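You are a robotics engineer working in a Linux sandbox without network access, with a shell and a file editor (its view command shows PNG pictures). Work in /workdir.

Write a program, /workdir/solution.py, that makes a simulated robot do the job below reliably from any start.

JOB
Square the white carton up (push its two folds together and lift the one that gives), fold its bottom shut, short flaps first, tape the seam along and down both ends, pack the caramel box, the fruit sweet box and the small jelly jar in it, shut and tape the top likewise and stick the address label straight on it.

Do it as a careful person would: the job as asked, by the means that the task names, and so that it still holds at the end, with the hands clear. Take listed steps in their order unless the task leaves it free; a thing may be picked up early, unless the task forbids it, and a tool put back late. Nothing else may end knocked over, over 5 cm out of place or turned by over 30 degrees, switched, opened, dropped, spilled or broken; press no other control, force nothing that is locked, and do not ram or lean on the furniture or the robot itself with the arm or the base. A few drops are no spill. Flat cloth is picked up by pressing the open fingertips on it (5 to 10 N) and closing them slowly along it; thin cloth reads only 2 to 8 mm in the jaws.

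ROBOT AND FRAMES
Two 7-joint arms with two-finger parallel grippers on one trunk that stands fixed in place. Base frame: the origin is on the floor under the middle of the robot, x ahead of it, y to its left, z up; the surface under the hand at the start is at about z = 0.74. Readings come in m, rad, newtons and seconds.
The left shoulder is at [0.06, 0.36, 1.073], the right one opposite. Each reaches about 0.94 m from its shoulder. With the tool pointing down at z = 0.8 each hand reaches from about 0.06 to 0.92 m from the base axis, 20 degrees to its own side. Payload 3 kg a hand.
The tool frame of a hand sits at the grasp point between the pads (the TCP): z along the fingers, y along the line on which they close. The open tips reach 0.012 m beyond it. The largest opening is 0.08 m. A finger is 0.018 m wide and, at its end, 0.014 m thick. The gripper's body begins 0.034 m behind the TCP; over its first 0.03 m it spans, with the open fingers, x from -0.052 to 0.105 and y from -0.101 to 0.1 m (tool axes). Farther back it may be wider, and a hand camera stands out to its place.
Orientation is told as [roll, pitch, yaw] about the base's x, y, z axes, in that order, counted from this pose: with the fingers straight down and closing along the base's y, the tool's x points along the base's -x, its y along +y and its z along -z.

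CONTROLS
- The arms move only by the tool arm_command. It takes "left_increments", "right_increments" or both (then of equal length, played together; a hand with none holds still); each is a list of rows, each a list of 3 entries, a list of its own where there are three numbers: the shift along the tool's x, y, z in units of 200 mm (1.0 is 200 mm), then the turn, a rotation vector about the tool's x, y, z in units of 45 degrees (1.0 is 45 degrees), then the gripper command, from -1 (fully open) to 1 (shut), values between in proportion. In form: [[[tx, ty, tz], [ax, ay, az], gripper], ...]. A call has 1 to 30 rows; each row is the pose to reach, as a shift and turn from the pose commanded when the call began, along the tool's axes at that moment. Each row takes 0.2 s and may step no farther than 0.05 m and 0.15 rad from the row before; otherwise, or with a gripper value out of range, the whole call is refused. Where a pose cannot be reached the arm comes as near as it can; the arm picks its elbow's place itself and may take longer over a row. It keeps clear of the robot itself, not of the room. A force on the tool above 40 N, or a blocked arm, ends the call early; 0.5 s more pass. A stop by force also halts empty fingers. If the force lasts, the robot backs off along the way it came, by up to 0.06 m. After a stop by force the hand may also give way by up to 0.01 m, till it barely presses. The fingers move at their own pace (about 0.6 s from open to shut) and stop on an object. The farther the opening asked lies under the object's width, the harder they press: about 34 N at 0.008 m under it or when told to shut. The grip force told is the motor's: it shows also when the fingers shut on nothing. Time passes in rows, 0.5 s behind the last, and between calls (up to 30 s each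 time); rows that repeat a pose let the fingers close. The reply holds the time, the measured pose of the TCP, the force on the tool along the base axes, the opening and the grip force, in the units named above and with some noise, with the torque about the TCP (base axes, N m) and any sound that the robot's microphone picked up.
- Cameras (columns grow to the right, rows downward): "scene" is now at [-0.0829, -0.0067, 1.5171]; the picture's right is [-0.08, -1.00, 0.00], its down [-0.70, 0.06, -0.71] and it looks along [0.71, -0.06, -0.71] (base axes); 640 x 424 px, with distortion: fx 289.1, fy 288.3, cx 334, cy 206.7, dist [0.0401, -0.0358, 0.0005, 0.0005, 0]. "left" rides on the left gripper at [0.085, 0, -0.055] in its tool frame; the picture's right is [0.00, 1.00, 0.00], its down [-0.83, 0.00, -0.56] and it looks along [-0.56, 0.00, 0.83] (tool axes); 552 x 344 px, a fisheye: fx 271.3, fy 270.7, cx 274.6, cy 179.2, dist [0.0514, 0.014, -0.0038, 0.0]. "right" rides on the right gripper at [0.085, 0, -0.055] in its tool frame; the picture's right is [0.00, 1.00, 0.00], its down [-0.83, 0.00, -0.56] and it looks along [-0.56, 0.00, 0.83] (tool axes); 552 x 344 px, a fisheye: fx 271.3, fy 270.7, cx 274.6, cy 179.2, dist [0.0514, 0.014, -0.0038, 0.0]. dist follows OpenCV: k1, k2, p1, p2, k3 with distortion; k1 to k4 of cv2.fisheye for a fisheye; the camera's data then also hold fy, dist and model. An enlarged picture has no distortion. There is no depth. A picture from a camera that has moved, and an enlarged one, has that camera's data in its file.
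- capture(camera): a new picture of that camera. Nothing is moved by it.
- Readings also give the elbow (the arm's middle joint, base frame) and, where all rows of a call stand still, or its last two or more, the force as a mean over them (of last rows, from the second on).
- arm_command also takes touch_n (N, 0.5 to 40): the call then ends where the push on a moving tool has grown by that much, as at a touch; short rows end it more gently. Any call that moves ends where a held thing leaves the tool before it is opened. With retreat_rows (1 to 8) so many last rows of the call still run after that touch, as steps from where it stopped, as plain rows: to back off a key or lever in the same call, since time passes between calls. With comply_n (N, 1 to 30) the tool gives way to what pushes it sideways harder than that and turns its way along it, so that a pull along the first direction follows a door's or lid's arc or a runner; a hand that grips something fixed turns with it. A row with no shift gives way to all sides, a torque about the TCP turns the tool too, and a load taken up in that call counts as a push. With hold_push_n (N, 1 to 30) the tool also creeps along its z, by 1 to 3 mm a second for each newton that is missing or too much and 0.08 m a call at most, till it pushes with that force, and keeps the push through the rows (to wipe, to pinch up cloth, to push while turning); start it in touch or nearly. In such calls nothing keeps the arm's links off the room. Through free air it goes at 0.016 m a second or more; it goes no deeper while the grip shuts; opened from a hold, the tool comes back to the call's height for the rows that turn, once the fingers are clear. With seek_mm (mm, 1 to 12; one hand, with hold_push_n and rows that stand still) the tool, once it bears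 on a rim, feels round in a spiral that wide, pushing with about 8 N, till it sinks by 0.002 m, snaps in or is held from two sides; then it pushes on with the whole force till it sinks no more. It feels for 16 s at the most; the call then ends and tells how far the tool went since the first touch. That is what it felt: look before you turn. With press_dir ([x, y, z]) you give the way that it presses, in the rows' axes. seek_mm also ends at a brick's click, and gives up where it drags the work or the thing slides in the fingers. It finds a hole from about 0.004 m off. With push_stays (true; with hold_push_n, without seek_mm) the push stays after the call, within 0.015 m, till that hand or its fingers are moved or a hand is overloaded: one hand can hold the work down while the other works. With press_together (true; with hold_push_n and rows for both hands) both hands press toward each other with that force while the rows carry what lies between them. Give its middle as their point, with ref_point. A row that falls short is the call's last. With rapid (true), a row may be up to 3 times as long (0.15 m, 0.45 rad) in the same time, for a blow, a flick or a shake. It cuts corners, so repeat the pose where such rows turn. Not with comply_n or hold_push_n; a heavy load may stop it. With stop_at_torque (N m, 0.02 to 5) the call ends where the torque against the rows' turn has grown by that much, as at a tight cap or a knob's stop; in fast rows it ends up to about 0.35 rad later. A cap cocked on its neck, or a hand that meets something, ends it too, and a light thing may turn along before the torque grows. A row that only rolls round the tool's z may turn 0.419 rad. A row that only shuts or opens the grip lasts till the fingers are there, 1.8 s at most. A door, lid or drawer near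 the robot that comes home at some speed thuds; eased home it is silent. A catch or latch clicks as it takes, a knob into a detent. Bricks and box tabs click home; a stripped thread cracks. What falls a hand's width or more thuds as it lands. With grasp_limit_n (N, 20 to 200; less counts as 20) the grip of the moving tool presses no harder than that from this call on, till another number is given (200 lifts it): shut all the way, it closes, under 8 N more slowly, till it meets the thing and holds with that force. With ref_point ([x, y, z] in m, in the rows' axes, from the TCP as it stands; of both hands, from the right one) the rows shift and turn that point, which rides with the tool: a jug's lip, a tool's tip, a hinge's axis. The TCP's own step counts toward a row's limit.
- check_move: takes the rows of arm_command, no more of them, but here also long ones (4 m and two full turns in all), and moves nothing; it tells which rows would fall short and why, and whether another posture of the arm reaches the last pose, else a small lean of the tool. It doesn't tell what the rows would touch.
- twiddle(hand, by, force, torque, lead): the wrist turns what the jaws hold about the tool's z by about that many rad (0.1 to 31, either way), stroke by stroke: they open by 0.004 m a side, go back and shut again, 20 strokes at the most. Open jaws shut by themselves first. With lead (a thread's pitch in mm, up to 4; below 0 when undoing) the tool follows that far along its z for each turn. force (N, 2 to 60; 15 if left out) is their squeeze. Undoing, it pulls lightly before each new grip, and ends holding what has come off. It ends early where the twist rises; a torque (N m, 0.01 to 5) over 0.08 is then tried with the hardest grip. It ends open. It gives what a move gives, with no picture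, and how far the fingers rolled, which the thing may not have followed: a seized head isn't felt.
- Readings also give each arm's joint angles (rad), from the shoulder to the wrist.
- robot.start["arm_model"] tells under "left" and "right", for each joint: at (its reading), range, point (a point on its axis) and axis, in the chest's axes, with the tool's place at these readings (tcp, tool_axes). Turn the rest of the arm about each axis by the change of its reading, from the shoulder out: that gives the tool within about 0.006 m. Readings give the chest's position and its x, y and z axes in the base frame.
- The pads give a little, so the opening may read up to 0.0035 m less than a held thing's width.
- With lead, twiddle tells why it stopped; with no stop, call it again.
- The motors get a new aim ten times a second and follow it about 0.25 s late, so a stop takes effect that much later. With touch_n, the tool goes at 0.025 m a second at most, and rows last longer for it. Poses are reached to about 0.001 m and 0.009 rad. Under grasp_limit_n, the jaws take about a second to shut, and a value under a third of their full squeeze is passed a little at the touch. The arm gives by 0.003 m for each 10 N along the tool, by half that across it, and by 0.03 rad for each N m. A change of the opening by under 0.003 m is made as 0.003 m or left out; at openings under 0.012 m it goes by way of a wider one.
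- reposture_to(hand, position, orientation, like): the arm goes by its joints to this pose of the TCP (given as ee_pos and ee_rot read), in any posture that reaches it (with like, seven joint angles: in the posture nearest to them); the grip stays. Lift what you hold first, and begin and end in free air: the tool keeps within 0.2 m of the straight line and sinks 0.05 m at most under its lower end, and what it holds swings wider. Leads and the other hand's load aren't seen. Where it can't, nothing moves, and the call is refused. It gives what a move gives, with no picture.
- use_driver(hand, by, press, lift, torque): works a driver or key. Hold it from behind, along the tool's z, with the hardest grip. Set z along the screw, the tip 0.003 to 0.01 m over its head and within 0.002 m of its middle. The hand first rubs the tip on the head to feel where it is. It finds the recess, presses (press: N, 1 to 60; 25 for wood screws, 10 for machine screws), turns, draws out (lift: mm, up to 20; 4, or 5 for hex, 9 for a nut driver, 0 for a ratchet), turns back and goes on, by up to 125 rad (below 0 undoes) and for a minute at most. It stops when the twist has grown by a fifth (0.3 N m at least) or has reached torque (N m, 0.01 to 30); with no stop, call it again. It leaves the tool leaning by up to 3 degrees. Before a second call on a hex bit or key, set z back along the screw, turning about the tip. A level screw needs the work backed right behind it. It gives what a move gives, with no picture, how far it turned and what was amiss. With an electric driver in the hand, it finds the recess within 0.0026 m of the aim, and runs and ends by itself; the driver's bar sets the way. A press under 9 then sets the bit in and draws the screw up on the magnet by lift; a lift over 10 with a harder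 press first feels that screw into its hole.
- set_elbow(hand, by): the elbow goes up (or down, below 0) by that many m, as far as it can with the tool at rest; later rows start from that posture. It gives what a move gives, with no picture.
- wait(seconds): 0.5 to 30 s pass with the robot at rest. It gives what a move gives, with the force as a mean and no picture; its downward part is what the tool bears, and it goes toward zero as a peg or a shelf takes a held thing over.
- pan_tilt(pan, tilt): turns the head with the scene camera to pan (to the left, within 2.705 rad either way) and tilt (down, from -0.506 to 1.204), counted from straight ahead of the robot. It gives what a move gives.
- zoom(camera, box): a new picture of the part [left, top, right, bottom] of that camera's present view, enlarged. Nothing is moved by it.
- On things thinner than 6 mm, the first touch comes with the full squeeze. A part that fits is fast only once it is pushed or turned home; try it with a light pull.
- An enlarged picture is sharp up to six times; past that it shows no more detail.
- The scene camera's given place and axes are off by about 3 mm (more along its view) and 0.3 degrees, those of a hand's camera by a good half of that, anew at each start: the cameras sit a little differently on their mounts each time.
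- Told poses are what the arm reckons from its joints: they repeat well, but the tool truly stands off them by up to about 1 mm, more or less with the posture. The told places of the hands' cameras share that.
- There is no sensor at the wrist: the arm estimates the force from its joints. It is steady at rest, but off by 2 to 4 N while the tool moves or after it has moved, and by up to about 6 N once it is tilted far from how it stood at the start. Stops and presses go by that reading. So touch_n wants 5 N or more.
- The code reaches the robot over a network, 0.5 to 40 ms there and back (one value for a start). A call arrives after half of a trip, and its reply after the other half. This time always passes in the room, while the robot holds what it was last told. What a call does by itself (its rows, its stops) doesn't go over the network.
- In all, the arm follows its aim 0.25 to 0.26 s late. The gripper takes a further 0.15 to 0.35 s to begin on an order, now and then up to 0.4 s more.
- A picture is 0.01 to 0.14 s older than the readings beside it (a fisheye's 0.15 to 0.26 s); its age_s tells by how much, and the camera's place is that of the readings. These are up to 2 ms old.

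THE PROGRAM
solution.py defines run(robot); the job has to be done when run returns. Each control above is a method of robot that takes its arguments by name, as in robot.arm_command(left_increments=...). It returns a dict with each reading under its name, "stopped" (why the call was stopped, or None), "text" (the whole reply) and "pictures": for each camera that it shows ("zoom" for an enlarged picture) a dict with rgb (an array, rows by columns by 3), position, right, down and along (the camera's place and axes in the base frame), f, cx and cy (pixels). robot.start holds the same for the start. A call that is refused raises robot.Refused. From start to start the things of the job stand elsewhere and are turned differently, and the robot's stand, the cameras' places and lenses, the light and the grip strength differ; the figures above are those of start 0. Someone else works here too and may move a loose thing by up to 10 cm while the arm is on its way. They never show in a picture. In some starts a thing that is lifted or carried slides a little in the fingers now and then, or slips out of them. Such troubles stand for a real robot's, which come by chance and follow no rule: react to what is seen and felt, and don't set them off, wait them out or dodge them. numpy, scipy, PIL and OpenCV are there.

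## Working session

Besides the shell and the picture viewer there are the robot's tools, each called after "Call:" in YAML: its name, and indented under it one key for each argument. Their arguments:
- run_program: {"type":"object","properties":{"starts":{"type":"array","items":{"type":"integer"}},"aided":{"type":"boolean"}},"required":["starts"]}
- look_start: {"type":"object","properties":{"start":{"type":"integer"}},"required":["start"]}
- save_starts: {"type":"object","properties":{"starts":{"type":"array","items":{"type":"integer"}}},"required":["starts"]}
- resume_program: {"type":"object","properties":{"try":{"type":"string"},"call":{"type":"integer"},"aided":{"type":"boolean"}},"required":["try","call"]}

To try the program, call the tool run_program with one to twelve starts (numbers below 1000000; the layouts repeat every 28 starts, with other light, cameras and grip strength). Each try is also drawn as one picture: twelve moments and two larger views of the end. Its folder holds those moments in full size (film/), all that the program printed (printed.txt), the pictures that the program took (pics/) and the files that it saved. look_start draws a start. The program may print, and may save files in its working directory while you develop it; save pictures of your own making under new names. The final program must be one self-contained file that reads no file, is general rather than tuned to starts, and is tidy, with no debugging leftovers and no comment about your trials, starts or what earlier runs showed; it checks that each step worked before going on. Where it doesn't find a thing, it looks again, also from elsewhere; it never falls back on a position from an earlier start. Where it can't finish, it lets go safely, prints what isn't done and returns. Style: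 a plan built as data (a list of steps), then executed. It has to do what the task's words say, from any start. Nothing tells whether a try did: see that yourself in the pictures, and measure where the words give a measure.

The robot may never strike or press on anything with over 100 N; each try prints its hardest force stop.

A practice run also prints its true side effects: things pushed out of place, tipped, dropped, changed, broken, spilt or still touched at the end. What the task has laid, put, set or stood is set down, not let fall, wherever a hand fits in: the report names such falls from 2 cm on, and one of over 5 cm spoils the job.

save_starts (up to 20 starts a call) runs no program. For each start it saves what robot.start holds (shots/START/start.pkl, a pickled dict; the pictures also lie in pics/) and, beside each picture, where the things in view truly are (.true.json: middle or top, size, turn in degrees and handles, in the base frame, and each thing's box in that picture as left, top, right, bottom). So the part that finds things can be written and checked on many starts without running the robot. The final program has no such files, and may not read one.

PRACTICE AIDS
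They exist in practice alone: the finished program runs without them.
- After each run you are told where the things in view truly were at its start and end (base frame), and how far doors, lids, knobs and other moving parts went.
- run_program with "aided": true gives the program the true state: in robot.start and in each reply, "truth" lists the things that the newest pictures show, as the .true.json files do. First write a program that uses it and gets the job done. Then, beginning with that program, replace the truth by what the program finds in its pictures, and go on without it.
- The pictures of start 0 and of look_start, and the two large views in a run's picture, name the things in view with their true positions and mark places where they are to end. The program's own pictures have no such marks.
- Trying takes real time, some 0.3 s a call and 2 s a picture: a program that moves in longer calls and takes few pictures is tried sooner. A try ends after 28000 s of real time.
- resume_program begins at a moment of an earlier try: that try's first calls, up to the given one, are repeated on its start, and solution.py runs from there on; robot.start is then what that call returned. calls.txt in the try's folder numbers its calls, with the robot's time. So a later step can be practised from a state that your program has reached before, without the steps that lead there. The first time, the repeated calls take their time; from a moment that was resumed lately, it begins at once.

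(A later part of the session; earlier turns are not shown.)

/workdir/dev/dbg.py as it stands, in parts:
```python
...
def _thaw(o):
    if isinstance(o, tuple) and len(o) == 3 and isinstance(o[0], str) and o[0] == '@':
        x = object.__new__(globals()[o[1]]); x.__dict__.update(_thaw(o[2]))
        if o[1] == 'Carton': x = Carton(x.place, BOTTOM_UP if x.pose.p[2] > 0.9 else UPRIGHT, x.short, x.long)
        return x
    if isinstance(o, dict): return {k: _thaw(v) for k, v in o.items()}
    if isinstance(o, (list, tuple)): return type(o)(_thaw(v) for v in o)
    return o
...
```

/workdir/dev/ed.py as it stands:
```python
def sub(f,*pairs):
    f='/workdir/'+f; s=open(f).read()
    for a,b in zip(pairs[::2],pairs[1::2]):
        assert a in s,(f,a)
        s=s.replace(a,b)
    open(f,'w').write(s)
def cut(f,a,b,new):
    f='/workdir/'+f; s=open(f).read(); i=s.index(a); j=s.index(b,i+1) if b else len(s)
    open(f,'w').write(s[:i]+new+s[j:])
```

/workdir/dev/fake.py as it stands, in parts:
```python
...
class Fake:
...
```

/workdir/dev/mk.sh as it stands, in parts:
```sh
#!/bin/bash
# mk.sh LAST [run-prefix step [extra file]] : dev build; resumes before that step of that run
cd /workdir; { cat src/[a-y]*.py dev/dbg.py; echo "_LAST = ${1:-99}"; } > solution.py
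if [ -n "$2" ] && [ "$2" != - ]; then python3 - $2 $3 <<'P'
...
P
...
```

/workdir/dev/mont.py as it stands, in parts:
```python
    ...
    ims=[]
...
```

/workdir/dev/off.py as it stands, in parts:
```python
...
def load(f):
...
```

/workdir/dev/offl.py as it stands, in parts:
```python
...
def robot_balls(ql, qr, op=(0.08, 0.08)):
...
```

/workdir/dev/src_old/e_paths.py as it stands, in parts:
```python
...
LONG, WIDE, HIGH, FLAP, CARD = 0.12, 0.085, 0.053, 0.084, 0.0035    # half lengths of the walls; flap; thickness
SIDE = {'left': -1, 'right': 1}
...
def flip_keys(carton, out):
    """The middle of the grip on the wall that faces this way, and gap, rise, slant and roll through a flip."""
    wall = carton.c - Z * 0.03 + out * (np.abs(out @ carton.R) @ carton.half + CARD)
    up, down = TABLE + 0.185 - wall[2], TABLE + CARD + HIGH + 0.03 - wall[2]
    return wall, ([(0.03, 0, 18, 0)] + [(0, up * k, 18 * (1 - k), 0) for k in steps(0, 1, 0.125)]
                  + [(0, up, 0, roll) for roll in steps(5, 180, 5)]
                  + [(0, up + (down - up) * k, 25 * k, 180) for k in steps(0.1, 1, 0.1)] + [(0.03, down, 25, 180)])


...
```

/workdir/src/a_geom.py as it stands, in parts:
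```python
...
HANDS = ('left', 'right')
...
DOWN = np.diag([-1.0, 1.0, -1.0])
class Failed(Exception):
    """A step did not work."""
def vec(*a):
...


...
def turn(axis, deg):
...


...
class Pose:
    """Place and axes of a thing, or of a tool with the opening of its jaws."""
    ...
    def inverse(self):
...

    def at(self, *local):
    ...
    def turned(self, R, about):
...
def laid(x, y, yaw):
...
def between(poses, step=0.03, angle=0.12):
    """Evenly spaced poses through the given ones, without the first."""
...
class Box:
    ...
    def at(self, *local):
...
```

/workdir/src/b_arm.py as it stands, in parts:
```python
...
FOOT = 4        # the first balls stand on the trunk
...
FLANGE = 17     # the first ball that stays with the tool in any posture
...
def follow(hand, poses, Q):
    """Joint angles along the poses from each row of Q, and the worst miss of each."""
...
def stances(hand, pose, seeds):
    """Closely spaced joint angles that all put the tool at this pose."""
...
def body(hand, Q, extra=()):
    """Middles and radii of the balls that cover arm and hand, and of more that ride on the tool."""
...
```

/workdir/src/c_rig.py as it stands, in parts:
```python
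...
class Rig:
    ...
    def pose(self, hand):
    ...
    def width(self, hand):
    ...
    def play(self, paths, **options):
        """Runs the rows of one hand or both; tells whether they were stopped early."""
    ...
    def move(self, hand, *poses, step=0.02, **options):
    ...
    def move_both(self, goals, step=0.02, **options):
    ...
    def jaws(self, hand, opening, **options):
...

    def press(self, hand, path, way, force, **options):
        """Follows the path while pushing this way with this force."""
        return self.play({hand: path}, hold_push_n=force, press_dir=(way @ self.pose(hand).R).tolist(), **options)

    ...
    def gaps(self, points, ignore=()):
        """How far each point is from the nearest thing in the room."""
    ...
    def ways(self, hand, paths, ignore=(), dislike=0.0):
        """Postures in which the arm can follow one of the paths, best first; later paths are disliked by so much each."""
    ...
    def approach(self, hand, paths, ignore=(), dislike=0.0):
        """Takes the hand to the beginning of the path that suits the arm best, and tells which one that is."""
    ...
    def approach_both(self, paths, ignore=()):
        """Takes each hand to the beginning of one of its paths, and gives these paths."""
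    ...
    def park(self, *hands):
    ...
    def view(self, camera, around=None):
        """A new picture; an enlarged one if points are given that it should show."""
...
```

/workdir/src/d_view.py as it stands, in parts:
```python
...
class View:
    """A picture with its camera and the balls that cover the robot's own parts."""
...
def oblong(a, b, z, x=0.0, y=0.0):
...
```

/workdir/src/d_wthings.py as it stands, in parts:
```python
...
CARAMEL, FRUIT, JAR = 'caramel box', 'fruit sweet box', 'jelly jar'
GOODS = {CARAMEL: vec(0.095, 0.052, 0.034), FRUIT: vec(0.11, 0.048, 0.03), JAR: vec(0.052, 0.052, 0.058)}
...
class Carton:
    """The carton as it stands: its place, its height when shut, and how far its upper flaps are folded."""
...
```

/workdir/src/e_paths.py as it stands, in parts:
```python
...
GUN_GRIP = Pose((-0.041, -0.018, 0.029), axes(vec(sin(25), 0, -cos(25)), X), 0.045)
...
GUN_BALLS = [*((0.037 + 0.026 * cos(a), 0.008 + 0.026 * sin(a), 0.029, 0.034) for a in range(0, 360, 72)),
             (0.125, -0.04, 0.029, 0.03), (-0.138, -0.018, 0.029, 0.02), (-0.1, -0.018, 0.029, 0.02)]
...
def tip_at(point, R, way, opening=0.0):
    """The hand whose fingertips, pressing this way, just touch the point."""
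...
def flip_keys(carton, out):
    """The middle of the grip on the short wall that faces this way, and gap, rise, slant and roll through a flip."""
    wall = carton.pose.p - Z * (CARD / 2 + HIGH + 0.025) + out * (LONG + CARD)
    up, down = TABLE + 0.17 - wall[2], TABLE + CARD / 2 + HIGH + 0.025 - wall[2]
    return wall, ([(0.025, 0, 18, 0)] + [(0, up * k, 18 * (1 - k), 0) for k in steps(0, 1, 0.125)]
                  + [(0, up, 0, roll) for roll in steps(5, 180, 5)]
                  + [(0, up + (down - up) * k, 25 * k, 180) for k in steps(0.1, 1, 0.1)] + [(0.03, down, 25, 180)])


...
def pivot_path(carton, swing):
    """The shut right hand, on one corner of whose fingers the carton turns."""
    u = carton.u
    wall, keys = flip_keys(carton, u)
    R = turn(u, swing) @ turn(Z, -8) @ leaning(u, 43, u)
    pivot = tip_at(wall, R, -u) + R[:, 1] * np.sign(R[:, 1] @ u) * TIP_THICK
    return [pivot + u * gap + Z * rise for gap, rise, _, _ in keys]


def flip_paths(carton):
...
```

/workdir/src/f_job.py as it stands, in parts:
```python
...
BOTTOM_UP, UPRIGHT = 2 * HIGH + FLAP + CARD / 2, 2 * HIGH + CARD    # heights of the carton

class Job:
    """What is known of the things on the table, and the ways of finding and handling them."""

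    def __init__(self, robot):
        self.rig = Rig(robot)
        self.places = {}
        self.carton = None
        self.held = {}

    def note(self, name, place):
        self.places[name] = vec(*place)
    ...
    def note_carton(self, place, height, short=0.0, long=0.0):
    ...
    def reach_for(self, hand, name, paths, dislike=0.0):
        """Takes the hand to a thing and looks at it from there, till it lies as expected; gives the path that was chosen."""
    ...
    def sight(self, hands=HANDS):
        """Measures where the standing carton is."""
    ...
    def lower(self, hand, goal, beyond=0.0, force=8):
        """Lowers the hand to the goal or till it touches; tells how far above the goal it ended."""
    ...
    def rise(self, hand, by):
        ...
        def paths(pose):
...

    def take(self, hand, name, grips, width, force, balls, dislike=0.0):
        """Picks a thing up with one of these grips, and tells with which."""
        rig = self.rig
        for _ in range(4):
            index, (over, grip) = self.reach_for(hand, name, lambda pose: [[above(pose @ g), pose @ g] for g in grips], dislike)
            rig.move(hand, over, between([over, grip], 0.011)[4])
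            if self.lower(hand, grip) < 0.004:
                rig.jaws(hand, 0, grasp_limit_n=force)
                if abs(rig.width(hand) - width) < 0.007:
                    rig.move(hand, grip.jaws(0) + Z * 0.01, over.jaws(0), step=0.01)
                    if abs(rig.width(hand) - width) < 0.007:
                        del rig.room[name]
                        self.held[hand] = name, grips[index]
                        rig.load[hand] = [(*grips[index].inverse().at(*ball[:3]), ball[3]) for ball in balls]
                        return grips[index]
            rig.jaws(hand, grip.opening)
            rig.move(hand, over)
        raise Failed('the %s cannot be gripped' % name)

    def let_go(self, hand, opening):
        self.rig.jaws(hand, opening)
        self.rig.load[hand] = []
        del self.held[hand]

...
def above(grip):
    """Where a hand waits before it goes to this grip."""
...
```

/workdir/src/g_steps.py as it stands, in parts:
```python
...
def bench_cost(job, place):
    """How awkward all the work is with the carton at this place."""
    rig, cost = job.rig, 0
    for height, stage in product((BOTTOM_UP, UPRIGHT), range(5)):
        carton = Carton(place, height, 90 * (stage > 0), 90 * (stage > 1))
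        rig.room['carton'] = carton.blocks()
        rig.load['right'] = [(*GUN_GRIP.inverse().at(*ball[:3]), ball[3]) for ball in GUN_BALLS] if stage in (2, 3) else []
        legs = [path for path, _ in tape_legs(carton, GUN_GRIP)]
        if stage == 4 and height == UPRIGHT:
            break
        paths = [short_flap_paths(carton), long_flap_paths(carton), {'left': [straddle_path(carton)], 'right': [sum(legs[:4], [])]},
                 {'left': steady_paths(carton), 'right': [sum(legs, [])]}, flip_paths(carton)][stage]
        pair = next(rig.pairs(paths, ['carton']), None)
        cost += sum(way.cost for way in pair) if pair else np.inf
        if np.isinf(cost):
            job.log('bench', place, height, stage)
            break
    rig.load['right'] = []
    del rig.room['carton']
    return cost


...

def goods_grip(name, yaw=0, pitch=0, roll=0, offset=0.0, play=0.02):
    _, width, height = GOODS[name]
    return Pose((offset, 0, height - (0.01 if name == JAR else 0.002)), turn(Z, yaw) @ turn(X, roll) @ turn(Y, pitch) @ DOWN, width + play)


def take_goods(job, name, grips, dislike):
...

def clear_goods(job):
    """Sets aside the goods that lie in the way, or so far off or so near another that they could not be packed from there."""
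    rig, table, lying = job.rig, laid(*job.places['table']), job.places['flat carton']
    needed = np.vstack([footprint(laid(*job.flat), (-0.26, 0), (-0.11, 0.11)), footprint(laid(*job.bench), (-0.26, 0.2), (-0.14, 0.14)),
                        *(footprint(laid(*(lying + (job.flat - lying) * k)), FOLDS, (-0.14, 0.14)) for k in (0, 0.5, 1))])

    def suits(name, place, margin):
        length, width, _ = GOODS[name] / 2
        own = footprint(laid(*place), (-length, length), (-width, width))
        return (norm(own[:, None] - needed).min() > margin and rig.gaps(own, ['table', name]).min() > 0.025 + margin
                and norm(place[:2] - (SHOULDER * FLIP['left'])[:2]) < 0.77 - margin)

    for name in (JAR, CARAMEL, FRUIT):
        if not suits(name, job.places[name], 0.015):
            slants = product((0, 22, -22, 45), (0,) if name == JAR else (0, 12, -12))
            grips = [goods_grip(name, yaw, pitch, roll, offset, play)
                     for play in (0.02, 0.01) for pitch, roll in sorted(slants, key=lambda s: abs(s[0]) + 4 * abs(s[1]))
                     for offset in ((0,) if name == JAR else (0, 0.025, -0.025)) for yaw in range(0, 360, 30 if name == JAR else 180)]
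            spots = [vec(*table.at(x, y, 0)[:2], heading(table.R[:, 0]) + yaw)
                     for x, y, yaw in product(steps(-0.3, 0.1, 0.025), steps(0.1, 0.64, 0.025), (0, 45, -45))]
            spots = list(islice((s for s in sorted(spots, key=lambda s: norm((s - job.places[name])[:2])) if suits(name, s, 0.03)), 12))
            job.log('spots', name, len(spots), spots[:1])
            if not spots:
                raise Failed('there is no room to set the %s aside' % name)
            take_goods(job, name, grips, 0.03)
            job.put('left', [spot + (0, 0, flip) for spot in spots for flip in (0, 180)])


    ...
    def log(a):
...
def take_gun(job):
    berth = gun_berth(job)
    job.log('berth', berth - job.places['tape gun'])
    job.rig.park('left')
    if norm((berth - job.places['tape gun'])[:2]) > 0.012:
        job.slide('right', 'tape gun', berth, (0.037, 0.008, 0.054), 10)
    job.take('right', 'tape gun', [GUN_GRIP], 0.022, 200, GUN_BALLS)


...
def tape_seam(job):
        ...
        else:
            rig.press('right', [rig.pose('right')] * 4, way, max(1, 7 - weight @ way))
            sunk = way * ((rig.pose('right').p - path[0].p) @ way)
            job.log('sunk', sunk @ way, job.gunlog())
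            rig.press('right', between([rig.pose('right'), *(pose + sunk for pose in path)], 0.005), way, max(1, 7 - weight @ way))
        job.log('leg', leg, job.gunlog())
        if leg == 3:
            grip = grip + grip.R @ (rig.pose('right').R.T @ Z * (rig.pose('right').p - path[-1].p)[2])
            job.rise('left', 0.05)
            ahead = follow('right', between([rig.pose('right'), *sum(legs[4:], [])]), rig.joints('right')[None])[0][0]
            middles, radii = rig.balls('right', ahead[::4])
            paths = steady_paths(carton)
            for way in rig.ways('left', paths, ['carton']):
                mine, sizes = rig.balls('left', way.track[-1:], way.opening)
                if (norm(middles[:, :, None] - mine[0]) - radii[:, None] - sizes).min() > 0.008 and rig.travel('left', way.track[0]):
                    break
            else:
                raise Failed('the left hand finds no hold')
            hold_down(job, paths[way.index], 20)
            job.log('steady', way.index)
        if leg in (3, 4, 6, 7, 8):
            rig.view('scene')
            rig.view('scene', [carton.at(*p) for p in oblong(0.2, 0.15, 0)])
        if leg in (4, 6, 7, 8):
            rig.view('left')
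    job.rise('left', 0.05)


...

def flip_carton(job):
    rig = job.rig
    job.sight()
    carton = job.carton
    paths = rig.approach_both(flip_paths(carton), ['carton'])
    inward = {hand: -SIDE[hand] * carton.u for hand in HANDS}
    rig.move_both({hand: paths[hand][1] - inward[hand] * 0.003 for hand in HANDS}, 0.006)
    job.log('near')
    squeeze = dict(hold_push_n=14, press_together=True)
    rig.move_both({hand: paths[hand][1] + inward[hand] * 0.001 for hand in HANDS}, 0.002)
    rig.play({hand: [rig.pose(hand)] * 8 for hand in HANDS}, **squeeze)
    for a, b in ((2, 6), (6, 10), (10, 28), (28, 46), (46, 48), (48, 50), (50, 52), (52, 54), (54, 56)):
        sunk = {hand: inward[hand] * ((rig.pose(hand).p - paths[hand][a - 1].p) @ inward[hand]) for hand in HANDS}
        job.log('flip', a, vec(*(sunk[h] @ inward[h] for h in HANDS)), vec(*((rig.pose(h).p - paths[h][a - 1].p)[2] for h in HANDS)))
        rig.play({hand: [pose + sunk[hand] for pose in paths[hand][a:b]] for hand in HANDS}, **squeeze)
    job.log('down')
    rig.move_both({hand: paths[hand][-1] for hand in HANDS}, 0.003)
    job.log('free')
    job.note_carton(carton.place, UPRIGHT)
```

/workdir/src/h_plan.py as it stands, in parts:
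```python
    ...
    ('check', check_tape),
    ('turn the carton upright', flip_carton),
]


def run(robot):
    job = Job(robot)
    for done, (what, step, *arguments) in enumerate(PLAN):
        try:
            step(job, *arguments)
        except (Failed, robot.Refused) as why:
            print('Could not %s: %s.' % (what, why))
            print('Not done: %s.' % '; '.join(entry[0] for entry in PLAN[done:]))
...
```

Call:
resume_program:
  try: "045_start0"
  call: 257
  aided: true

```text
start 0: the program ran to its end; ended at 555 s after 27 calls; force stops 1, the hardest at 51 N; side effects: none; picture: runs/046_start0/film.png
truly, at the start (base frame, m): white carton middle [0.647, 0.03, 0.742], turned -77.0 degrees; caramel box middle [0.574, 0.294, 0.757], turned -132.0 degrees; white carton inside top [0.601, 0.019, 0.828], turned -77.0 degrees; fruit sweet box middle [0.681, 0.316, 0.755], turned -108.0 degrees; small jelly jar middle [0.833, 0.338, 0.769], turned -159.0 degrees; address label middle [0.706, -0.485, 0.815], turned -97.0 degrees; white carton back bottom flap middle [0.59, -0.157, 0.752], turned to 0.0 degrees (shut 90.0, open 0.0); white carton back wall middle [0.684, -0.136, 0.752], turned to 178.0 degrees (shut 90.0, open 0.0); red tape gun middle [0.697, -0.328, 0.769], turned 4.0 degrees; white carton back top flap middle [0.778, -0.115, 0.752], turned to 0.0 degrees (shut 90.0, open 0.0); white carton front bottom flap middle [0.553, 0.009, 0.742], turned to 0.0 degrees (shut 90.0, open 0.0); white carton left bottom flap middle [0.549, 0.044, 0.749], turned to 0.0 degrees (shut 90.0, open 0.0); white carton left wall middle [0.639, 0.064, 0.749], turned to 2.0 degrees (shut 90.0, open 0.0); white carton front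 top flap middle [0.741, 0.051, 0.742], turned to 0.0 degrees (shut 90.0, open 0.0); white carton left top flap middle [0.729, 0.084, 0.749], turned to 0.0 degrees (shut 90.0, open 0.0); label feeder middle [0.732, -0.488, 0.777], turned -97.0 degrees
truly, at the end (base frame, m): white carton middle [0.66, 0.106, 0.795], turned -53.0 degrees; caramel box middle [0.586, 0.481, 0.757], turned -180.0 degrees; fruit sweet box middle [0.733, 0.558, 0.755], turned -134.0 degrees; small jelly jar middle [0.785, 0.434, 0.769], turned -159.0 degrees; address label middle [0.706, -0.485, 0.815], turned -97.0 degrees; white carton right wall middle [0.664, -0.045, 0.795], turned to 88.6 degrees (shut 90.0, open 0.0); white carton left wall middle [0.519, 0.15, 0.795], turned to 88.6 degrees (shut 90.0, open 0.0); white carton left top flap middle [0.519, 0.15, 0.887], turned to 1.1 degrees (shut 90.0, open 0.0); white carton right top flap middle [0.664, -0.045, 0.887], turned to 0.4 degrees (shut 90.0, open 0.0); white carton right bottom flap middle [0.637, -0.011, 0.746], turned to 90.0 degrees (shut 90.0, open 0.0); white carton left bottom flap middle [0.545, 0.116, 0.746], turned to 90.0 degrees (shut 90.0, open 0.0); white carton front bottom flap middle [0.625, 0.08, 0.742], turned to 90.2 degrees (shut 90.0, open 0.0); white carton back bottom flap middle [0.557, 0.025, 0.742], turned to 90.2 degrees (shut 90.0, open 0.0); white carton back wall middle [0.523, -0.001, 0.795], turned to 91.4 degrees (shut 90.0, open 0.0); white carton front top flap middle [0.659, 0.106, 0.891], turned to 0.6 degrees (shut 90.0, open 0.0); white carton back top flap middle [0.523, 0.0, 0.891], turned to 1.0 degrees (shut 90.0, open 0.0)
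truly, parts that move: white carton back bottom flap turns from 90 (shut) to 0 (open) degrees: 0 at the start, 0 to 90.3 on the way, 90.2 at the end; white carton back wall turns from 90 (shut) to 0 (open) degrees: 178 at the start, 91.2 to 178 on the way, 91.4 at the end; white carton back top flap turns from 90 (shut) to 0 (open) degrees: 0 at the start, 0 to 1 on the way, 1 at the end; white carton front bottom flap turns from 90 (shut) to 0 (open) degrees: 0 at the start, 0 to 90.3 on the way, 90.2 at the end; white carton left bottom flap turns from 90 (shut) to 0 (open) degrees: 0 at the start, 0 to 91 on the way, 90 at the end; white carton left wall turns from 90 (shut) to 0 (open) degrees: 2 at the start, 2 to 88.8 on the way, 88.6 at the end; white carton front top flap turns from 90 (shut) to 0 (open) degrees: 0 at the start, 0 to 0.6 on the way, 0.6 at the end; white carton left top flap turns from 90 (shut) to 0 (open) degrees: 0 at the start, 0 to 1.1 on the way, 1.1 at the end
== 13 turn the carton upright #258 t=510 real 0
#262 sight [0.589 0.051] [-52.1 -1.2 -0.9 -1.7 -2.5 -3.6] 0.76 ERR -1,-2/-0.4 bb=90 fb=90 lb=91 rb=90 th=88.8 c=[0.589 0.054 0.879] yaw=-51.7 tilt=0.0
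#272 near F [-1. -1. -3.] [ 0. 2. -1.] bb=90 fb=90 lb=91 rb=90 th=88.8 c=[0.589 0.054 0.879] yaw=-51.7 tilt=0.0
#274 flip 2 [ 0.0018 -0.0006] [-0.0002 0.0014] F [-12. -1. -4.] [15. 3. -1.] bb=90 fb=90 lb=91 rb=90 th=88.8 c=[0.588 0.049 0.879] yaw=-50.3 tilt=0.0
#275 flip 6 [ 0.0021 -0.0006] [-0.0008 -0.0012] F [-13. -1. -4.] [13. -1. -4.] bb=90 fb=90 lb=91 rb=90 th=88.8 c=[0.588 0.048 0.894] yaw=-50.9 tilt=4.5
#276 flip 10 [ 0.0022 -0.0008] [-0.0003 0.0003] F [-14. -1. -4.] [15. 1. -1.] bb=90 fb=90 lb=91 rb=90 th=88.8 c=[0.588 0.048 0.93 ] yaw=-50.8 tilt=0.9
#277 flip 28 [ 0.0019 -0.0007] [ 0.0002 -0.0001] F [-12. -1. -4.] [14. 1. 0.] bb=90 fb=90 lb=90 rb=90 th=88.8 c=[0.608 0.064 0.913] yaw=-51.7 tilt=1.1
#278 flip 46 [ 0.0016 -0.0001] [ 0. -0.0001] F [-14. -1. -3.] [15. 2. -0.] bb=90 fb=90 lb=90 rb=90 th=88.7 c=[0.592 0.052 0.885] yaw=-53.4 tilt=0.9
#279 flip 48 [ 0.002 -0.0004] [ 0.0008 -0.0001] F [-15. -1. -2.] [13. 2. -2.] bb=90 fb=90 lb=90 rb=90 th=88.7 c=[0.591 0.054 0.861] yaw=-53.0 tilt=4.1
#280 flip 50 [ 0.0022 -0.0007] [-0.0002 -0.0001] F [-15. -3. -1.] [14. 3. -2.] bb=90 fb=90 lb=90 rb=90 th=88.7 c=[0.59 0.054 0.841] yaw=-53.2 tilt=4.3
#281 flip 52 [ 0.0019 -0.0008] [-0.0004 0.0008] F [-13. -2. -2.] [13. 1. -2.] bb=90 fb=90 lb=90 rb=90 th=88.7 c=[0.59 0.054 0.822] yaw=-53.5 tilt=4.5
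  STOP #282 stopped in row 2 (right hand): the force on the tool passed its limit at 51 N (the readings are from after the stop); the commanded pose is now the measured one
#282 flip 54 [ 0.0014 -0.0016] [0.0069 0.0069] F [-3. -1. -3.] [ 4. 2. -0.] bb=90 fb=90 lb=90 rb=90 th=88.6 c=[0.588 0.049 0.795] yaw=-53.5 tilt=0.0
#283 down F [-10. -0. -2.] [10. 2. 2.] bb=90 fb=90 lb=90 rb=90 th=88.6 c=[0.593 0.051 0.795] yaw=-53.5 tilt=0.0
#284 free F [ 1. -1. -3.] [ 1. 2. -0.] bb=90 fb=90 lb=90 rb=90 th=88.6 c=[0.592 0.053 0.795] yaw=-53.4 tilt=0.0
END #284 real 53
```

```bash
cd /workdir; cat > /tmp/a.py <<'P'
exec(open('/workdir/dev/offl.py').read())
for p in pickle.load(open('runs/045_start0/pics.pkl','rb'))[3:]:
    T=p['T']; print(p['n'],[np.round(T['white carton %s wall'%s]['centre'],3) for s in ('left','right')],[np.round(v,3) for v in p['rep'].values()])
c=Carton((0.589,0.053,-52.4),BOTTOM_UP)
P=flip_paths(c)
for i in (1,5,9,45,47,49,53,55): print(i,P['left'][0][i].p.round(3),P['left'][0][i].R[:,2].round(2),P['right'][0][i].p.round(3))
P
python3 /tmp/a.py
```

```text
261 [array([0.514, 0.149, 0.879]), array([ 0.665, -0.042,  0.879])] [array([0.48 , 0.142, 1.177]), array([ 0.   , -0.004, -0.7  ]), array([ 0.539, -0.078,  1.177]), array([0.   , 0.   , 1.225])]
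277 [array([0.512, 0.145, 0.935]), array([ 0.665, -0.045,  0.931])] [array([0.506, 0.159, 0.904]), array([ 0.459, -1.566, -1.374]), array([ 0.684, -0.051,  0.907]), array([ 0.002, -0.745,  2.088])]
279 [array([0.53 , 0.16 , 0.928]), array([ 0.683, -0.03 ,  0.924])] [array([0.506, 0.159, 0.905]), array([-1.567, -0.782,  0.66 ]), array([ 0.684, -0.051,  0.908]), array([ 0.   , -0.75 ,  2.084])]
281 [array([0.539, 0.167, 0.908]), array([ 0.689, -0.025,  0.903])] [array([0.507, 0.159, 0.905]), array([-1.571, -0.004,  0.651]), array([ 0.683, -0.051,  0.908]), array([ 0.   , -0.758,  2.089])]
283 [array([0.535, 0.163, 0.886]), array([ 0.682, -0.03 ,  0.879])] [array([0.507, 0.159, 0.906]), array([-1.572,  0.787,  0.656]), array([ 0.683, -0.051,  0.908]), array([ 0.002, -0.747,  2.085])]
285 [array([0.517, 0.151, 0.873]), array([ 0.661, -0.046,  0.87 ])] [array([0.506, 0.159, 0.904]), array([-0.824,  1.569,  1.402]), array([ 0.683, -0.051,  0.908]), array([ 0.002, -0.747,  2.085])]
287 [array([0.519, 0.153, 0.795]), array([ 0.664, -0.044,  0.795])] [array([0.506, 0.16 , 0.849]), array([-0.008,  1.236,  2.217]), array([ 0.683, -0.05 ,  0.848]), array([-0.002, -0.752,  2.093])]
289 [array([0.515, 0.149, 0.795]), array([ 0.66 , -0.048,  0.795])] [array([0.505, 0.161, 0.835]), array([-0.003,  1.147,  2.225]), array([ 0.686, -0.051,  0.846]), array([-0.005, -0.77 ,  2.095])]
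1 [0.505 0.162 0.858] [ 0.58 -0.75 -0.31] [ 0.684 -0.051  0.857]
5 [0.506 0.161 0.884] [ 0.6  -0.78 -0.16] [ 0.684 -0.051  0.885]
9 [0.506 0.16  0.91 ] [ 0.61 -0.79  0.  ] [ 0.684 -0.051  0.913]
45 [0.506 0.16  0.91 ] [ 0.61 -0.79  0.  ] [ 0.684 -0.051  0.913]
47 [0.506 0.161 0.893] [ 0.61 -0.79 -0.09] [ 0.684 -0.051  0.895]
49 [0.506 0.161 0.876] [ 0.6  -0.78 -0.17] [ 0.684 -0.051  0.877]
53 [0.505 0.162 0.842] [ 0.57 -0.74 -0.34] [ 0.684 -0.051  0.841]
55 [0.505 0.162 0.826] [ 0.55 -0.72 -0.42] [ 0.684 -0.051  0.823]
```

```bash
cd /workdir; python3 - <<'P'
exec(open('dev/ed.py').read())
sub('src/g_steps.py',"((2, 6), (6, 10), (10, 28), (28, 46), (46, 48), (48, 50), (50, 52), (52, 54), (54, 56))","((2, 3), (3, 4), (4, 6), (6, 8), (8, 10), (10, 46), (46, 47), (47, 48), (48, 50), (50, 51))",
"""        job.log('flip', a, vec(*(sunk[h] @ inward[h] for h in HANDS)), vec(*((rig.pose(h).p - paths[h][a - 1].p)[2] for h in HANDS)))
""","""        print(a, [(carton.pose.inverse().at(*rig.robot.T['white carton %s wall' % h]['centre']) - carton.pose.inverse().at(*rig.pose(h).p)).round(4) for h in HANDS], rig.width('left'))
        if a in (4, 50):
            rig.view('scene')
            rig.view('scene', [rig.pose('left').p + vec(*p) for p in oblong(0.1, 0.1, 0)])
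            rig.view('right')
            rig.view('left')
""")
P
dev/mk.sh 13 045 13
```

```text
resume 045_start0 257 t 509.2 ['257 509.2 s capture']
```

Call:
resume_program:
  try: "045_start0"
  call: 257
  aided: true

```text
start 0: the program ran to its end; ended at 554 s after 37 calls; force stops 0; side effects: none; picture: runs/047_start0/film.png
truly, at the start (base frame, m): white carton middle [0.647, 0.03, 0.742], turned -77.0 degrees; caramel box middle [0.574, 0.294, 0.757], turned -132.0 degrees; white carton inside top [0.601, 0.019, 0.828], turned -77.0 degrees; fruit sweet box middle [0.681, 0.316, 0.755], turned -108.0 degrees; small jelly jar middle [0.833, 0.338, 0.769], turned -159.0 degrees; address label middle [0.706, -0.485, 0.815], turned -97.0 degrees; white carton back bottom flap middle [0.59, -0.157, 0.752], turned to 0.0 degrees (shut 90.0, open 0.0); white carton back wall middle [0.684, -0.136, 0.752], turned to 178.0 degrees (shut 90.0, open 0.0); red tape gun middle [0.697, -0.328, 0.769], turned 4.0 degrees; white carton back top flap middle [0.778, -0.115, 0.752], turned to 0.0 degrees (shut 90.0, open 0.0); white carton front bottom flap middle [0.553, 0.009, 0.742], turned to 0.0 degrees (shut 90.0, open 0.0); white carton left bottom flap middle [0.549, 0.044, 0.749], turned to 0.0 degrees (shut 90.0, open 0.0); white carton left wall middle [0.639, 0.064, 0.749], turned to 2.0 degrees (shut 90.0, open 0.0); white carton front top flap middle [0.741, 0.051, 0.742], turned to 0.0 degrees (shut 90.0, open 0.0); white carton left top flap middle [0.729, 0.084, 0.749], turned to 0.0 degrees (shut 90.0, open 0.0); label feeder middle [0.732, -0.488, 0.777], turned -97.0 degrees
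truly, at the end (base frame, m): white carton middle [0.652, 0.104, 0.795], turned -53.0 degrees; fruit sweet box middle [0.733, 0.558, 0.755], turned -134.0 degrees; small jelly jar middle [0.785, 0.434, 0.769], turned -159.0 degrees; address label middle [0.706, -0.485, 0.815], turned -97.0 degrees; white carton left wall middle [0.51, 0.148, 0.795], turned to 88.7 degrees (shut 90.0, open 0.0); white carton right wall middle [0.657, -0.047, 0.795], turned to 88.7 degrees (shut 90.0, open 0.0); white carton left top flap middle [0.51, 0.148, 0.887], turned to 0.0 degrees (shut 90.0, open 0.0); white carton right top flap middle [0.657, -0.046, 0.887], turned to 1.1 degrees (shut 90.0, open 0.0); white carton right bottom flap middle [0.631, -0.013, 0.746], turned to 90.0 degrees (shut 90.0, open 0.0); white carton left bottom flap middle [0.537, 0.114, 0.746], turned to 90.0 degrees (shut 90.0, open 0.0); white carton front bottom flap middle [0.618, 0.078, 0.742], turned to 90.2 degrees (shut 90.0, open 0.0); white carton back wall middle [0.516, -0.003, 0.795], turned to 91.3 degrees (shut 90.0, open 0.0); white carton back bottom flap middle [0.55, 0.023, 0.742], turned to 90.2 degrees (shut 90.0, open 0.0); white carton front top flap middle [0.652, 0.104, 0.891], turned to 0.6 degrees (shut 90.0, open 0.0); white carton back top flap middle [0.516, -0.003, 0.891], turned to 0.7 degrees (shut 90.0, open 0.0); red tape gun middle [0.694, -0.306, 0.769], turned 3.0 degrees
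truly, parts that move: white carton back bottom flap turns from 90 (shut) to 0 (open) degrees: 0 at the start, 0 to 90.3 on the way, 90.2 at the end; white carton back wall turns from 90 (shut) to 0 (open) degrees: 178 at the start, 91.2 to 178 on the way, 91.3 at the end; white carton back top flap turns from 90 (shut) to 0 (open) degrees: 0 at the start, 0 to 0.8 on the way, 0.7 at the end; white carton front bottom flap turns from 90 (shut) to 0 (open) degrees: 0 at the start, 0 to 90.3 on the way, 90.2 at the end; white carton left bottom flap turns from 90 (shut) to 0 (open) degrees: 0 at the start, 0 to 91 on the way, 90 at the end; white carton left wall turns from 90 (shut) to 0 (open) degrees: 2 at the start, 2 to 88.8 on the way, 88.7 at the end; white carton front top flap turns from 90 (shut) to 0 (open) degrees: 0 at the start, 0 to 0.6 on the way, 0.6 at the end; white carton left top flap turns from 90 (shut) to 0 (open) degrees: 0 at the start, 0 to 0 on the way, 0 at the end
== 13 turn the carton upright #258 t=510 real 0
#262 sight [0.588 0.052] [-52.2 -1.3 -0.9 -1.3 -2.6 -3.2] 0.76 ERR -1,-2/-0.5 bb=90 fb=90 lb=91 rb=90 th=88.8 c=[0.589 0.054 0.879] yaw=-51.7 tilt=0.0
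#272 near F [-1. -0. -3.] [2. 1. 0.] bb=90 fb=90 lb=91 rb=90 th=88.8 c=[0.589 0.054 0.879] yaw=-51.7 tilt=0.0
2 [array([ 0.0158, -0.0056,  0.0223]), array([-0.0166, -0.0089,  0.022 ])] 0.0794
3 [array([ 0.016 , -0.0037,  0.02  ]), array([-0.0165, -0.0106,  0.0148])] 0.0794
4 [array([ 0.0162, -0.0044,  0.0211]), array([-0.0166, -0.01  ,  0.009 ])] 0.0794
6 [array([ 0.0161, -0.004 ,  0.0215]), array([-0.017 , -0.0113,  0.0004])] 0.0794
8 [array([ 0.0154, -0.0043,  0.0232]), array([-0.0162, -0.0097,  0.0034])] 0.0794
10 [array([ 0.0137, -0.0043,  0.0245]), array([-0.0168, -0.0105,  0.0169])] 0.0794
46 [array([ 0.0136,  0.0038, -0.0246]), array([-0.0169, -0.0131, -0.0304])] 0.0794
47 [array([ 0.0124,  0.0036, -0.0259]), array([-0.0181, -0.0133, -0.0373])] 0.0794
48 [array([ 0.0118,  0.0043, -0.0266]), array([-0.02  , -0.0129, -0.0458])] 0.0794
50 [array([ 0.0121,  0.004 , -0.0273]), array([-0.0206, -0.0127, -0.0481])] 0.0794
#293 down F [-14. -2. -3.] [13. 2. -1.] bb=90 fb=90 lb=90 th=88.7 c=[0.588 0.054 0.83 ] yaw=-53.6 tilt=5.1
#294 free F [-0. -1. -3.] [1. 1. 1.] bb=90 fb=90 lb=90 th=88.7 c=[0.584 0.051 0.795] yaw=-52.9 tilt=0.0
END #294 real 55
```

```bash
cd /workdir; python3 dev/mont.py view/m.png 3 0.8 $(ls runs/047*/pics/*.png | grep -v -e 000_ -e scene | tail -6)
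```

```text
(no output)
```

View /workdir/view/m.png

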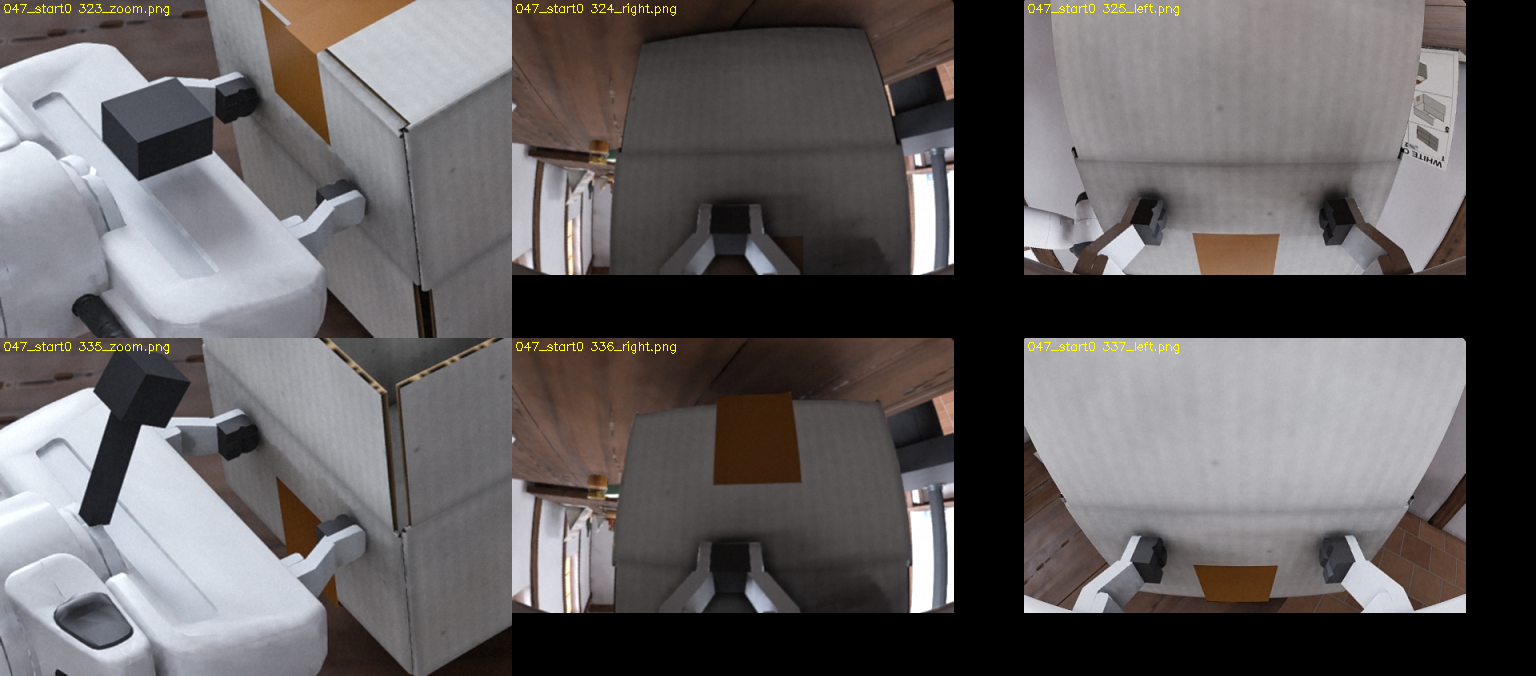

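```bash
cd /workdir
python3 - <<'P'
exec(open('dev/ed.py').read())
sub('src/e_paths.py','HIGH + 0.025','HIGH + 0.014','TABLE + 0.17','TABLE + 0.18','pivot = tip_at(wall, R, -u)','pivot = tip_at(wall + Z * 0.009, R, -u)')
open('src/e_paths.py','a').write('''def goods_grip(name, pitch=0, roll=0, offset=0.0, play=0.02):
    _, width, height = GOODS[name]
    return Pose((offset, 0, height - (0.01 if name == JAR else 0.002)), turn(X, roll) @ turn(Y, pitch) @ DOWN, width + play)


# Where each of the goods goes on the carton's floor, how far it is tilted on the way so that the hand fits in, and its grip.
Berth = namedtuple('Berth', 'place tilt grip')
BERTHS = {CARAMEL: Berth((-0.026, -0.034, -90), 12, goods_grip(CARAMEL, offset=-0.008)),
          FRUIT: Berth((0.042, 0.026, 90), -22, goods_grip(FRUIT)),
          JAR: Berth((-0.017, 0.046, 90), 4, goods_grip(JAR, pitch=-22))}


def packing_path(carton, name, grip):
    place, tilt, _ = BERTHS[name]
    rest = laid(*carton.place) @ Pose((*place[:2], 2 * CARD), turn(Z, place[2]))
    goal = (rest @ grip.jaws(0)).turned(turn(carton.w, tilt), rest.p + carton.u * np.sign(tilt) * GOODS[name][1] / 2)
    aside = -0.012 * rest.R[:, 0]
    return [goal + aside + Z * 0.24, goal + aside + Z * 0.17, goal + Z * 0.15, goal]


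''')
cut('src/f_job.py','    def take(','    def let_go','''    def take(self, hand, name, grips, dislike=0.0):
        """Picks a thing up with one of these grips."""
        rig, (width, force, period, balls) = self.rig, LOADS[name]
        choices = [(grip, grip.turned(turn(Z, spin), 0)) for grip in grips for spin in range(0, 360, period)]
        for _ in range(4):
            index, (over, grip) = self.reach_for(hand, name, lambda pose: [[above(pose @ g), pose @ g] for _, g in choices], dislike)
            rig.move(hand, over, between([over, grip], 0.011)[4])
            if self.lower(hand, grip) < 0.004:
                rig.jaws(hand, 0, grasp_limit_n=force)
                if abs(rig.width(hand) - width) < 0.007:
                    rig.move(hand, grip.jaws(0) + Z * 0.01, over.jaws(0), step=0.01)
                    if abs(rig.width(hand) - width) < 0.007:
                        del rig.room[name]
                        self.held[hand] = name, choices[index][0]
                        rig.load[hand] = carried(balls, choices[index][0])
                        return
            rig.jaws(hand, grip.opening)
            rig.move(hand, over)
        raise Failed('the %s cannot be gripped' % name)

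''')
sub('src/f_job.py','''

class Job:''','''
# What can be carried: its width in the jaws, the grip that it bears, the turn after which it looks the same, balls that cover it.
Load = namedtuple('Load', 'width force period balls')
LOADS = {name: Load(width - 0.002, 20, 30 if name == JAR else 180,
                    [(x, 0, height / 2 + 0.008, width / 2 + 0.006) for x in np.linspace(-1, 1, 3) * (length - width) / 2])
         for name, (length, width, height) in GOODS.items()}
LOADS['tape gun'] = Load(0.022, 200, 360, GUN_BALLS)


def carried(balls, grip):
    return [(*grip.inverse().at(*ball[:3]), ball[3]) for ball in balls]


class Job:''')
cut('src/g_steps.py','def goods_grip','def clear_goods','')
sub('src/g_steps.py',"[(*GUN_GRIP.inverse().at(*ball[:3]), ball[3]) for ball in GUN_BALLS]","carried(GUN_BALLS, GUN_GRIP)","goods_grip(name, yaw, pitch","goods_grip(name, pitch"," for yaw in range(0, 360, 30 if name == JAR else 180)]","]",
 "take_goods(job, name, grips, 0.03)","job.take('left', name, grips, 0.03)","[GUN_GRIP], 0.022, 200, GUN_BALLS)","[GUN_GRIP])")
cut('src/g_steps.py','def flip_carton',None,'''def flip_carton(job):
    rig = job.rig
    job.sight()
    carton = job.carton
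    paths = rig.approach_both(flip_paths(carton), ['carton'])
    rig.move_both({hand: paths[hand][1] + carton.u * SIDE[hand] * 0.006 for hand in HANDS}, 0.006)
    rig.move_both({hand: paths[hand][1] for hand in HANDS}, 0.001, touch_n=8)
    rig.play({hand: [rig.pose(hand)] * 10 for hand in HANDS}, hold_push_n=14, press_together=True)
    rig.play({hand: rig.fitted(hand, paths[hand][1:-1], carton.u) for hand in HANDS}, hold_push_n=14, press_together=True)
    job.log('down')
    rig.move_both({hand: paths[hand][-1] for hand in HANDS}, 0.002)
    job.log('free')
    job.note_carton(carton.place, UPRIGHT)


def pack(job, name):
    rig = job.rig
    job.take('left', name, [BERTHS[name].grip])
    job.sight(['right'])
    path = packing_path(job.carton, name, job.held['left'][1])
    rig.park('right')
    rig.approach('left', [path], ['carton', 'table'])
    rig.view('left')
    rig.move('left', *path[:3], step=0.006, touch_n=8)
    job.log('entered')
    job.log('lowered', job.lower('left', path[3], 0.001))
    rig.view('left')
    job.let_go('left', GOODS[name][1] + 0.012)
    now = rig.pose('left')
    rig.move('left', now - now.R[:, 2] * 0.01 + Z * 0.01, step=0.003)
    rig.move('left', now + Z * 0.04, now + Z * 0.24, step=0.01)
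    rig.view('left')
    job.log('out', [(1000 * laid(*job.carton.place).inverse().at(*t['centre'])).round(0) for n, t in rig.robot.now.items() if 'box' in n or 'jar' in n])


''')
sub('src/c_rig.py','    def press(','''    def fitted(self, hand, path, way):
        """The path, shifted along this way so that it begins level with the hand."""
        return [pose + way * ((self.pose(hand).p - path[0].p) @ way) for pose in path]

    def press(''')
sub('src/h_plan.py',"""flip_carton),
]""","""flip_carton),
    ('pack the caramel box', pack, CARAMEL),
    ('pack the fruit sweet box', pack, FRUIT),
    ('pack the jelly jar', pack, JAR),
    ('fold the short top flaps', fold_short_flaps),
    ('fold the long top flaps', fold_long_flaps),
    ('take the tape gun again', take_gun),
    ('tape the top', tape_seam),
    ('put the tape gun back', put_gun),
    ('check again', check_tape),
]""")
cut('src/g_steps.py',"        if leg in (3, 4, 6, 7, 8):","    job.rise('left', 0.05)\n\n","")
P
dev/mk.sh 18 045 13
```

```text
resume 045_start0 257 t 509.2 ['257 509.2 s capture']
```

Call:
resume_program:
  try: "045_start0"
  call: 257
  aided: true

```text
start 0: the program ran to its end; ended at 633 s after 67 calls; force stops 0; side effects: gift sweets is still touched; picture: runs/048_start0/film.png
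truly, at the start (base frame, m): white carton middle [0.647, 0.03, 0.742], turned -77.0 degrees; caramel box middle [0.574, 0.294, 0.757], turned -132.0 degrees; white carton inside top [0.601, 0.019, 0.828], turned -77.0 degrees; fruit sweet box middle [0.681, 0.316, 0.755], turned -108.0 degrees; small jelly jar middle [0.833, 0.338, 0.769], turned -159.0 degrees; address label middle [0.706, -0.485, 0.815], turned -97.0 degrees; white carton back bottom flap middle [0.59, -0.157, 0.752], turned to 0.0 degrees (shut 90.0, open 0.0); white carton back wall middle [0.684, -0.136, 0.752], turned to 178.0 degrees (shut 90.0, open 0.0); red tape gun middle [0.697, -0.328, 0.769], turned 4.0 degrees; white carton back top flap middle [0.778, -0.115, 0.752], turned to 0.0 degrees (shut 90.0, open 0.0); white carton front bottom flap middle [0.553, 0.009, 0.742], turned to 0.0 degrees (shut 90.0, open 0.0); white carton left bottom flap middle [0.549, 0.044, 0.749], turned to 0.0 degrees (shut 90.0, open 0.0); white carton left wall middle [0.639, 0.064, 0.749], turned to 2.0 degrees (shut 90.0, open 0.0); white carton front top flap middle [0.741, 0.051, 0.742], turned to 0.0 degrees (shut 90.0, open 0.0); white carton left top flap middle [0.729, 0.084, 0.749], turned to 0.0 degrees (shut 90.0, open 0.0); label feeder middle [0.732, -0.488, 0.777], turned -97.0 degrees
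truly, at the end (base frame, m): white carton middle [0.658, 0.106, 0.795], turned -54.0 degrees; fruit sweet box middle [0.735, 0.557, 0.855], turned -135.0 degrees; small jelly jar middle [0.785, 0.434, 0.769], turned -159.0 degrees; address label middle [0.706, -0.485, 0.815], turned -97.0 degrees; cider bottle middle [1.135, 0.467, 0.895], turned -89.0 degrees; cider bottle middle [1.149, 0.567, 0.895], turned -80.0 degrees
truly, parts that move: white carton back bottom flap turns from 90 (shut) to 0 (open) degrees: 0 at the start, 0 to 90.3 on the way, 90.3 at the end; white carton back wall turns from 90 (shut) to 0 (open) degrees: 178 at the start, 91.2 to 178 on the way, 91.2 at the end; white carton back top flap turns from 90 (shut) to 0 (open) degrees: 0 at the start, 0 to 0.9 on the way, 0.9 at the end; white carton front bottom flap turns from 90 (shut) to 0 (open) degrees: 0 at the start, 0 to 90.3 on the way, 90.2 at the end; white carton left bottom flap turns from 90 (shut) to 0 (open) degrees: 0 at the start, 0 to 91 on the way, 90 at the end; white carton left wall turns from 90 (shut) to 0 (open) degrees: 2 at the start, 2 to 88.8 on the way, 88.8 at the end; white carton front top flap turns from 90 (shut) to 0 (open) degrees: 0 at the start, -0.4 to 0.6 on the way, -0.4 at the end; white carton left top flap turns from 90 (shut) to 0 (open) degrees: 0 at the start, 0 to 0 on the way, 0 at the end
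== 13 turn the carton upright #258 t=510 real 0
#262 sight [0.588 0.052] [-52.2 -1.2 -0.7 -1.4 -2.2 -3.3] 0.81 ERR -1,-2/-0.5 bb=90 fb=90 lb=91 rb=90 th=88.8 c=[0.589 0.054 0.879] yaw=-51.7 tilt=0.0
#277 down F [-15. -1. -1.] [14. 1. -1.] bb=90 fb=90 lb=90 rb=90 th=88.8 c=[0.589 0.052 0.795] yaw=-53.6 tilt=0.0
#278 free F [ 0. -1. -3.] [-1. -0. -2.] bb=90 fb=90 lb=90 rb=90 th=88.8 c=[0.588 0.054 0.795] yaw=-53.8 tilt=0.0
== 14 pack the caramel box #278 t=552 real 45
  find caramel box [ 0.585  0.479 -0.091] 0.95 1.00 ERR -1,-2/-0.1
#296 sight [0.589 0.055] [-54.8 1.7 1. 0.2 0.8 0. ] 0.92 ERR 0,2/-0.9 bb=90 fb=90 lb=90 rb=90 th=88.8 c=[0.588 0.053 0.795] yaw=-53.8 tilt=0.0
#302 entered F [-1. -1. -1.] [ 2. -0. 1.] bb=90 fb=90 lb=90 th=88.8 c=[0.588 0.054 0.795] yaw=-53.8 tilt=0.0
#304 lowered -0.0002 F [ 0. -3. -2.] [-0. 1. -1.] bb=90 fb=90 lb=90 rb=90 th=88.8 c=[0.589 0.054 0.795] yaw=-53.9 tilt=0.0
#309 out [array([-24., -35., 23.]), array([-328., 408., 15.]), array([-196., 379., 29.])] F [-1. -0. -1.] [ 2. 2. -2.] bb=90 fb=90 lb=90 th=88.8 c=[0.589 0.054 0.795] yaw=-53.9 tilt=0.0
== 15 pack the fruit sweet box #309 t=609 real 105
  find fruit sweet box [ 0.734  0.556 45.377] 1.00 1.00 ERR 1,-2/-0.6
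#322 sight [0.59 0.054] [-54.6 1.5 0.6 0.4 0.6 -1. ] 0.93 ERR 1,1/-0.7 bb=90 fb=90 lb=90 rb=90 th=88.8 c=[0.589 0.053 0.795] yaw=-53.9 tilt=0.0
FAILED #324 the left arm finds no way there ['pack', 'approach']
```

```bash
cd /workdir; cat > dev/st.py <<'P'
exec(open('/workdir/dev/fake.py').read())
exec(open('/workdir/dev/dbg.py').read())
Job.log = lambda *a: None
def state(run, step):
    st = _thaw(pickle.load(open(glob.glob('/workdir/runs/%s*/state%d.pkl' % (run, step))[0], 'rb')))
    job = Job(Fake()); job.__dict__.update(st['job']); job.rig.__dict__.update(st['rig']); return job
def pics(run):
    out = pickle.load(open(glob.glob('/workdir/runs/%s*/pics.pkl' % run)[0], 'rb'))
    for p in out:
        d = dict(p['pic']); d['rgb'] = cv2.imdecode(d['rgb'], 1)[..., ::-1]; p['view'] = View(d, *robot_balls(*p['q'], p['op']))
    return out
L = pickle.load(open('/workdir/dev/layouts.pkl', 'rb'))
def mkjob(s):
    job = Job(Fake())
    for n, p in L[s].items(): job.note({'gun': 'tape gun'}.get(n, n), p)
    job.gun_home = job.places['tape gun']; return job
P
cat > /tmp/a.py <<'P'
exec(open('/workdir/dev/st.py').read())
job=state('048',15); rig=job.rig; c=job.carton
for n in GOODS:
  for spin in (0,180):
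    cc=Carton(c.place+(0,0,spin),UPRIGHT)
    path=packing_path(cc,n,BERTHS[n].grip)
    W=rig.ways('left',[path],['carton','table',*GOODS])
    Q=stances('left',path[0],rig.seeds); tr,miss=follow('left',path[:1]+between(path,0.04),Q)
    g=[(rig.gaps(body('left',t)[0][:,FOOT:FLANGE])-body('left',t)[1][FOOT:FLANGE]).min() for t in tr[miss<1e-3]]
    print(n,spin,len(W),W[0].cost if W else None,len(Q),(miss<1e-3).sum(),max(g,default=None))
P
python3 /tmp/a.py
```

```text
caramel box 0 56 0.48985187839126076 72 72 0.01864951939411441
caramel box 180 9 0.6863861496267307 75 75 0.001074278193388678
fruit sweet box 0 0 None 79 79 -0.008909398249895846
fruit sweet box 180 53 0.4739757126061034 70 70 0.02321496380103029
jelly jar 0 0 None 78 78 -0.0027109607883335773
jelly jar 180 44 0.3488337322924035 53 53 0.038787448611702836
```

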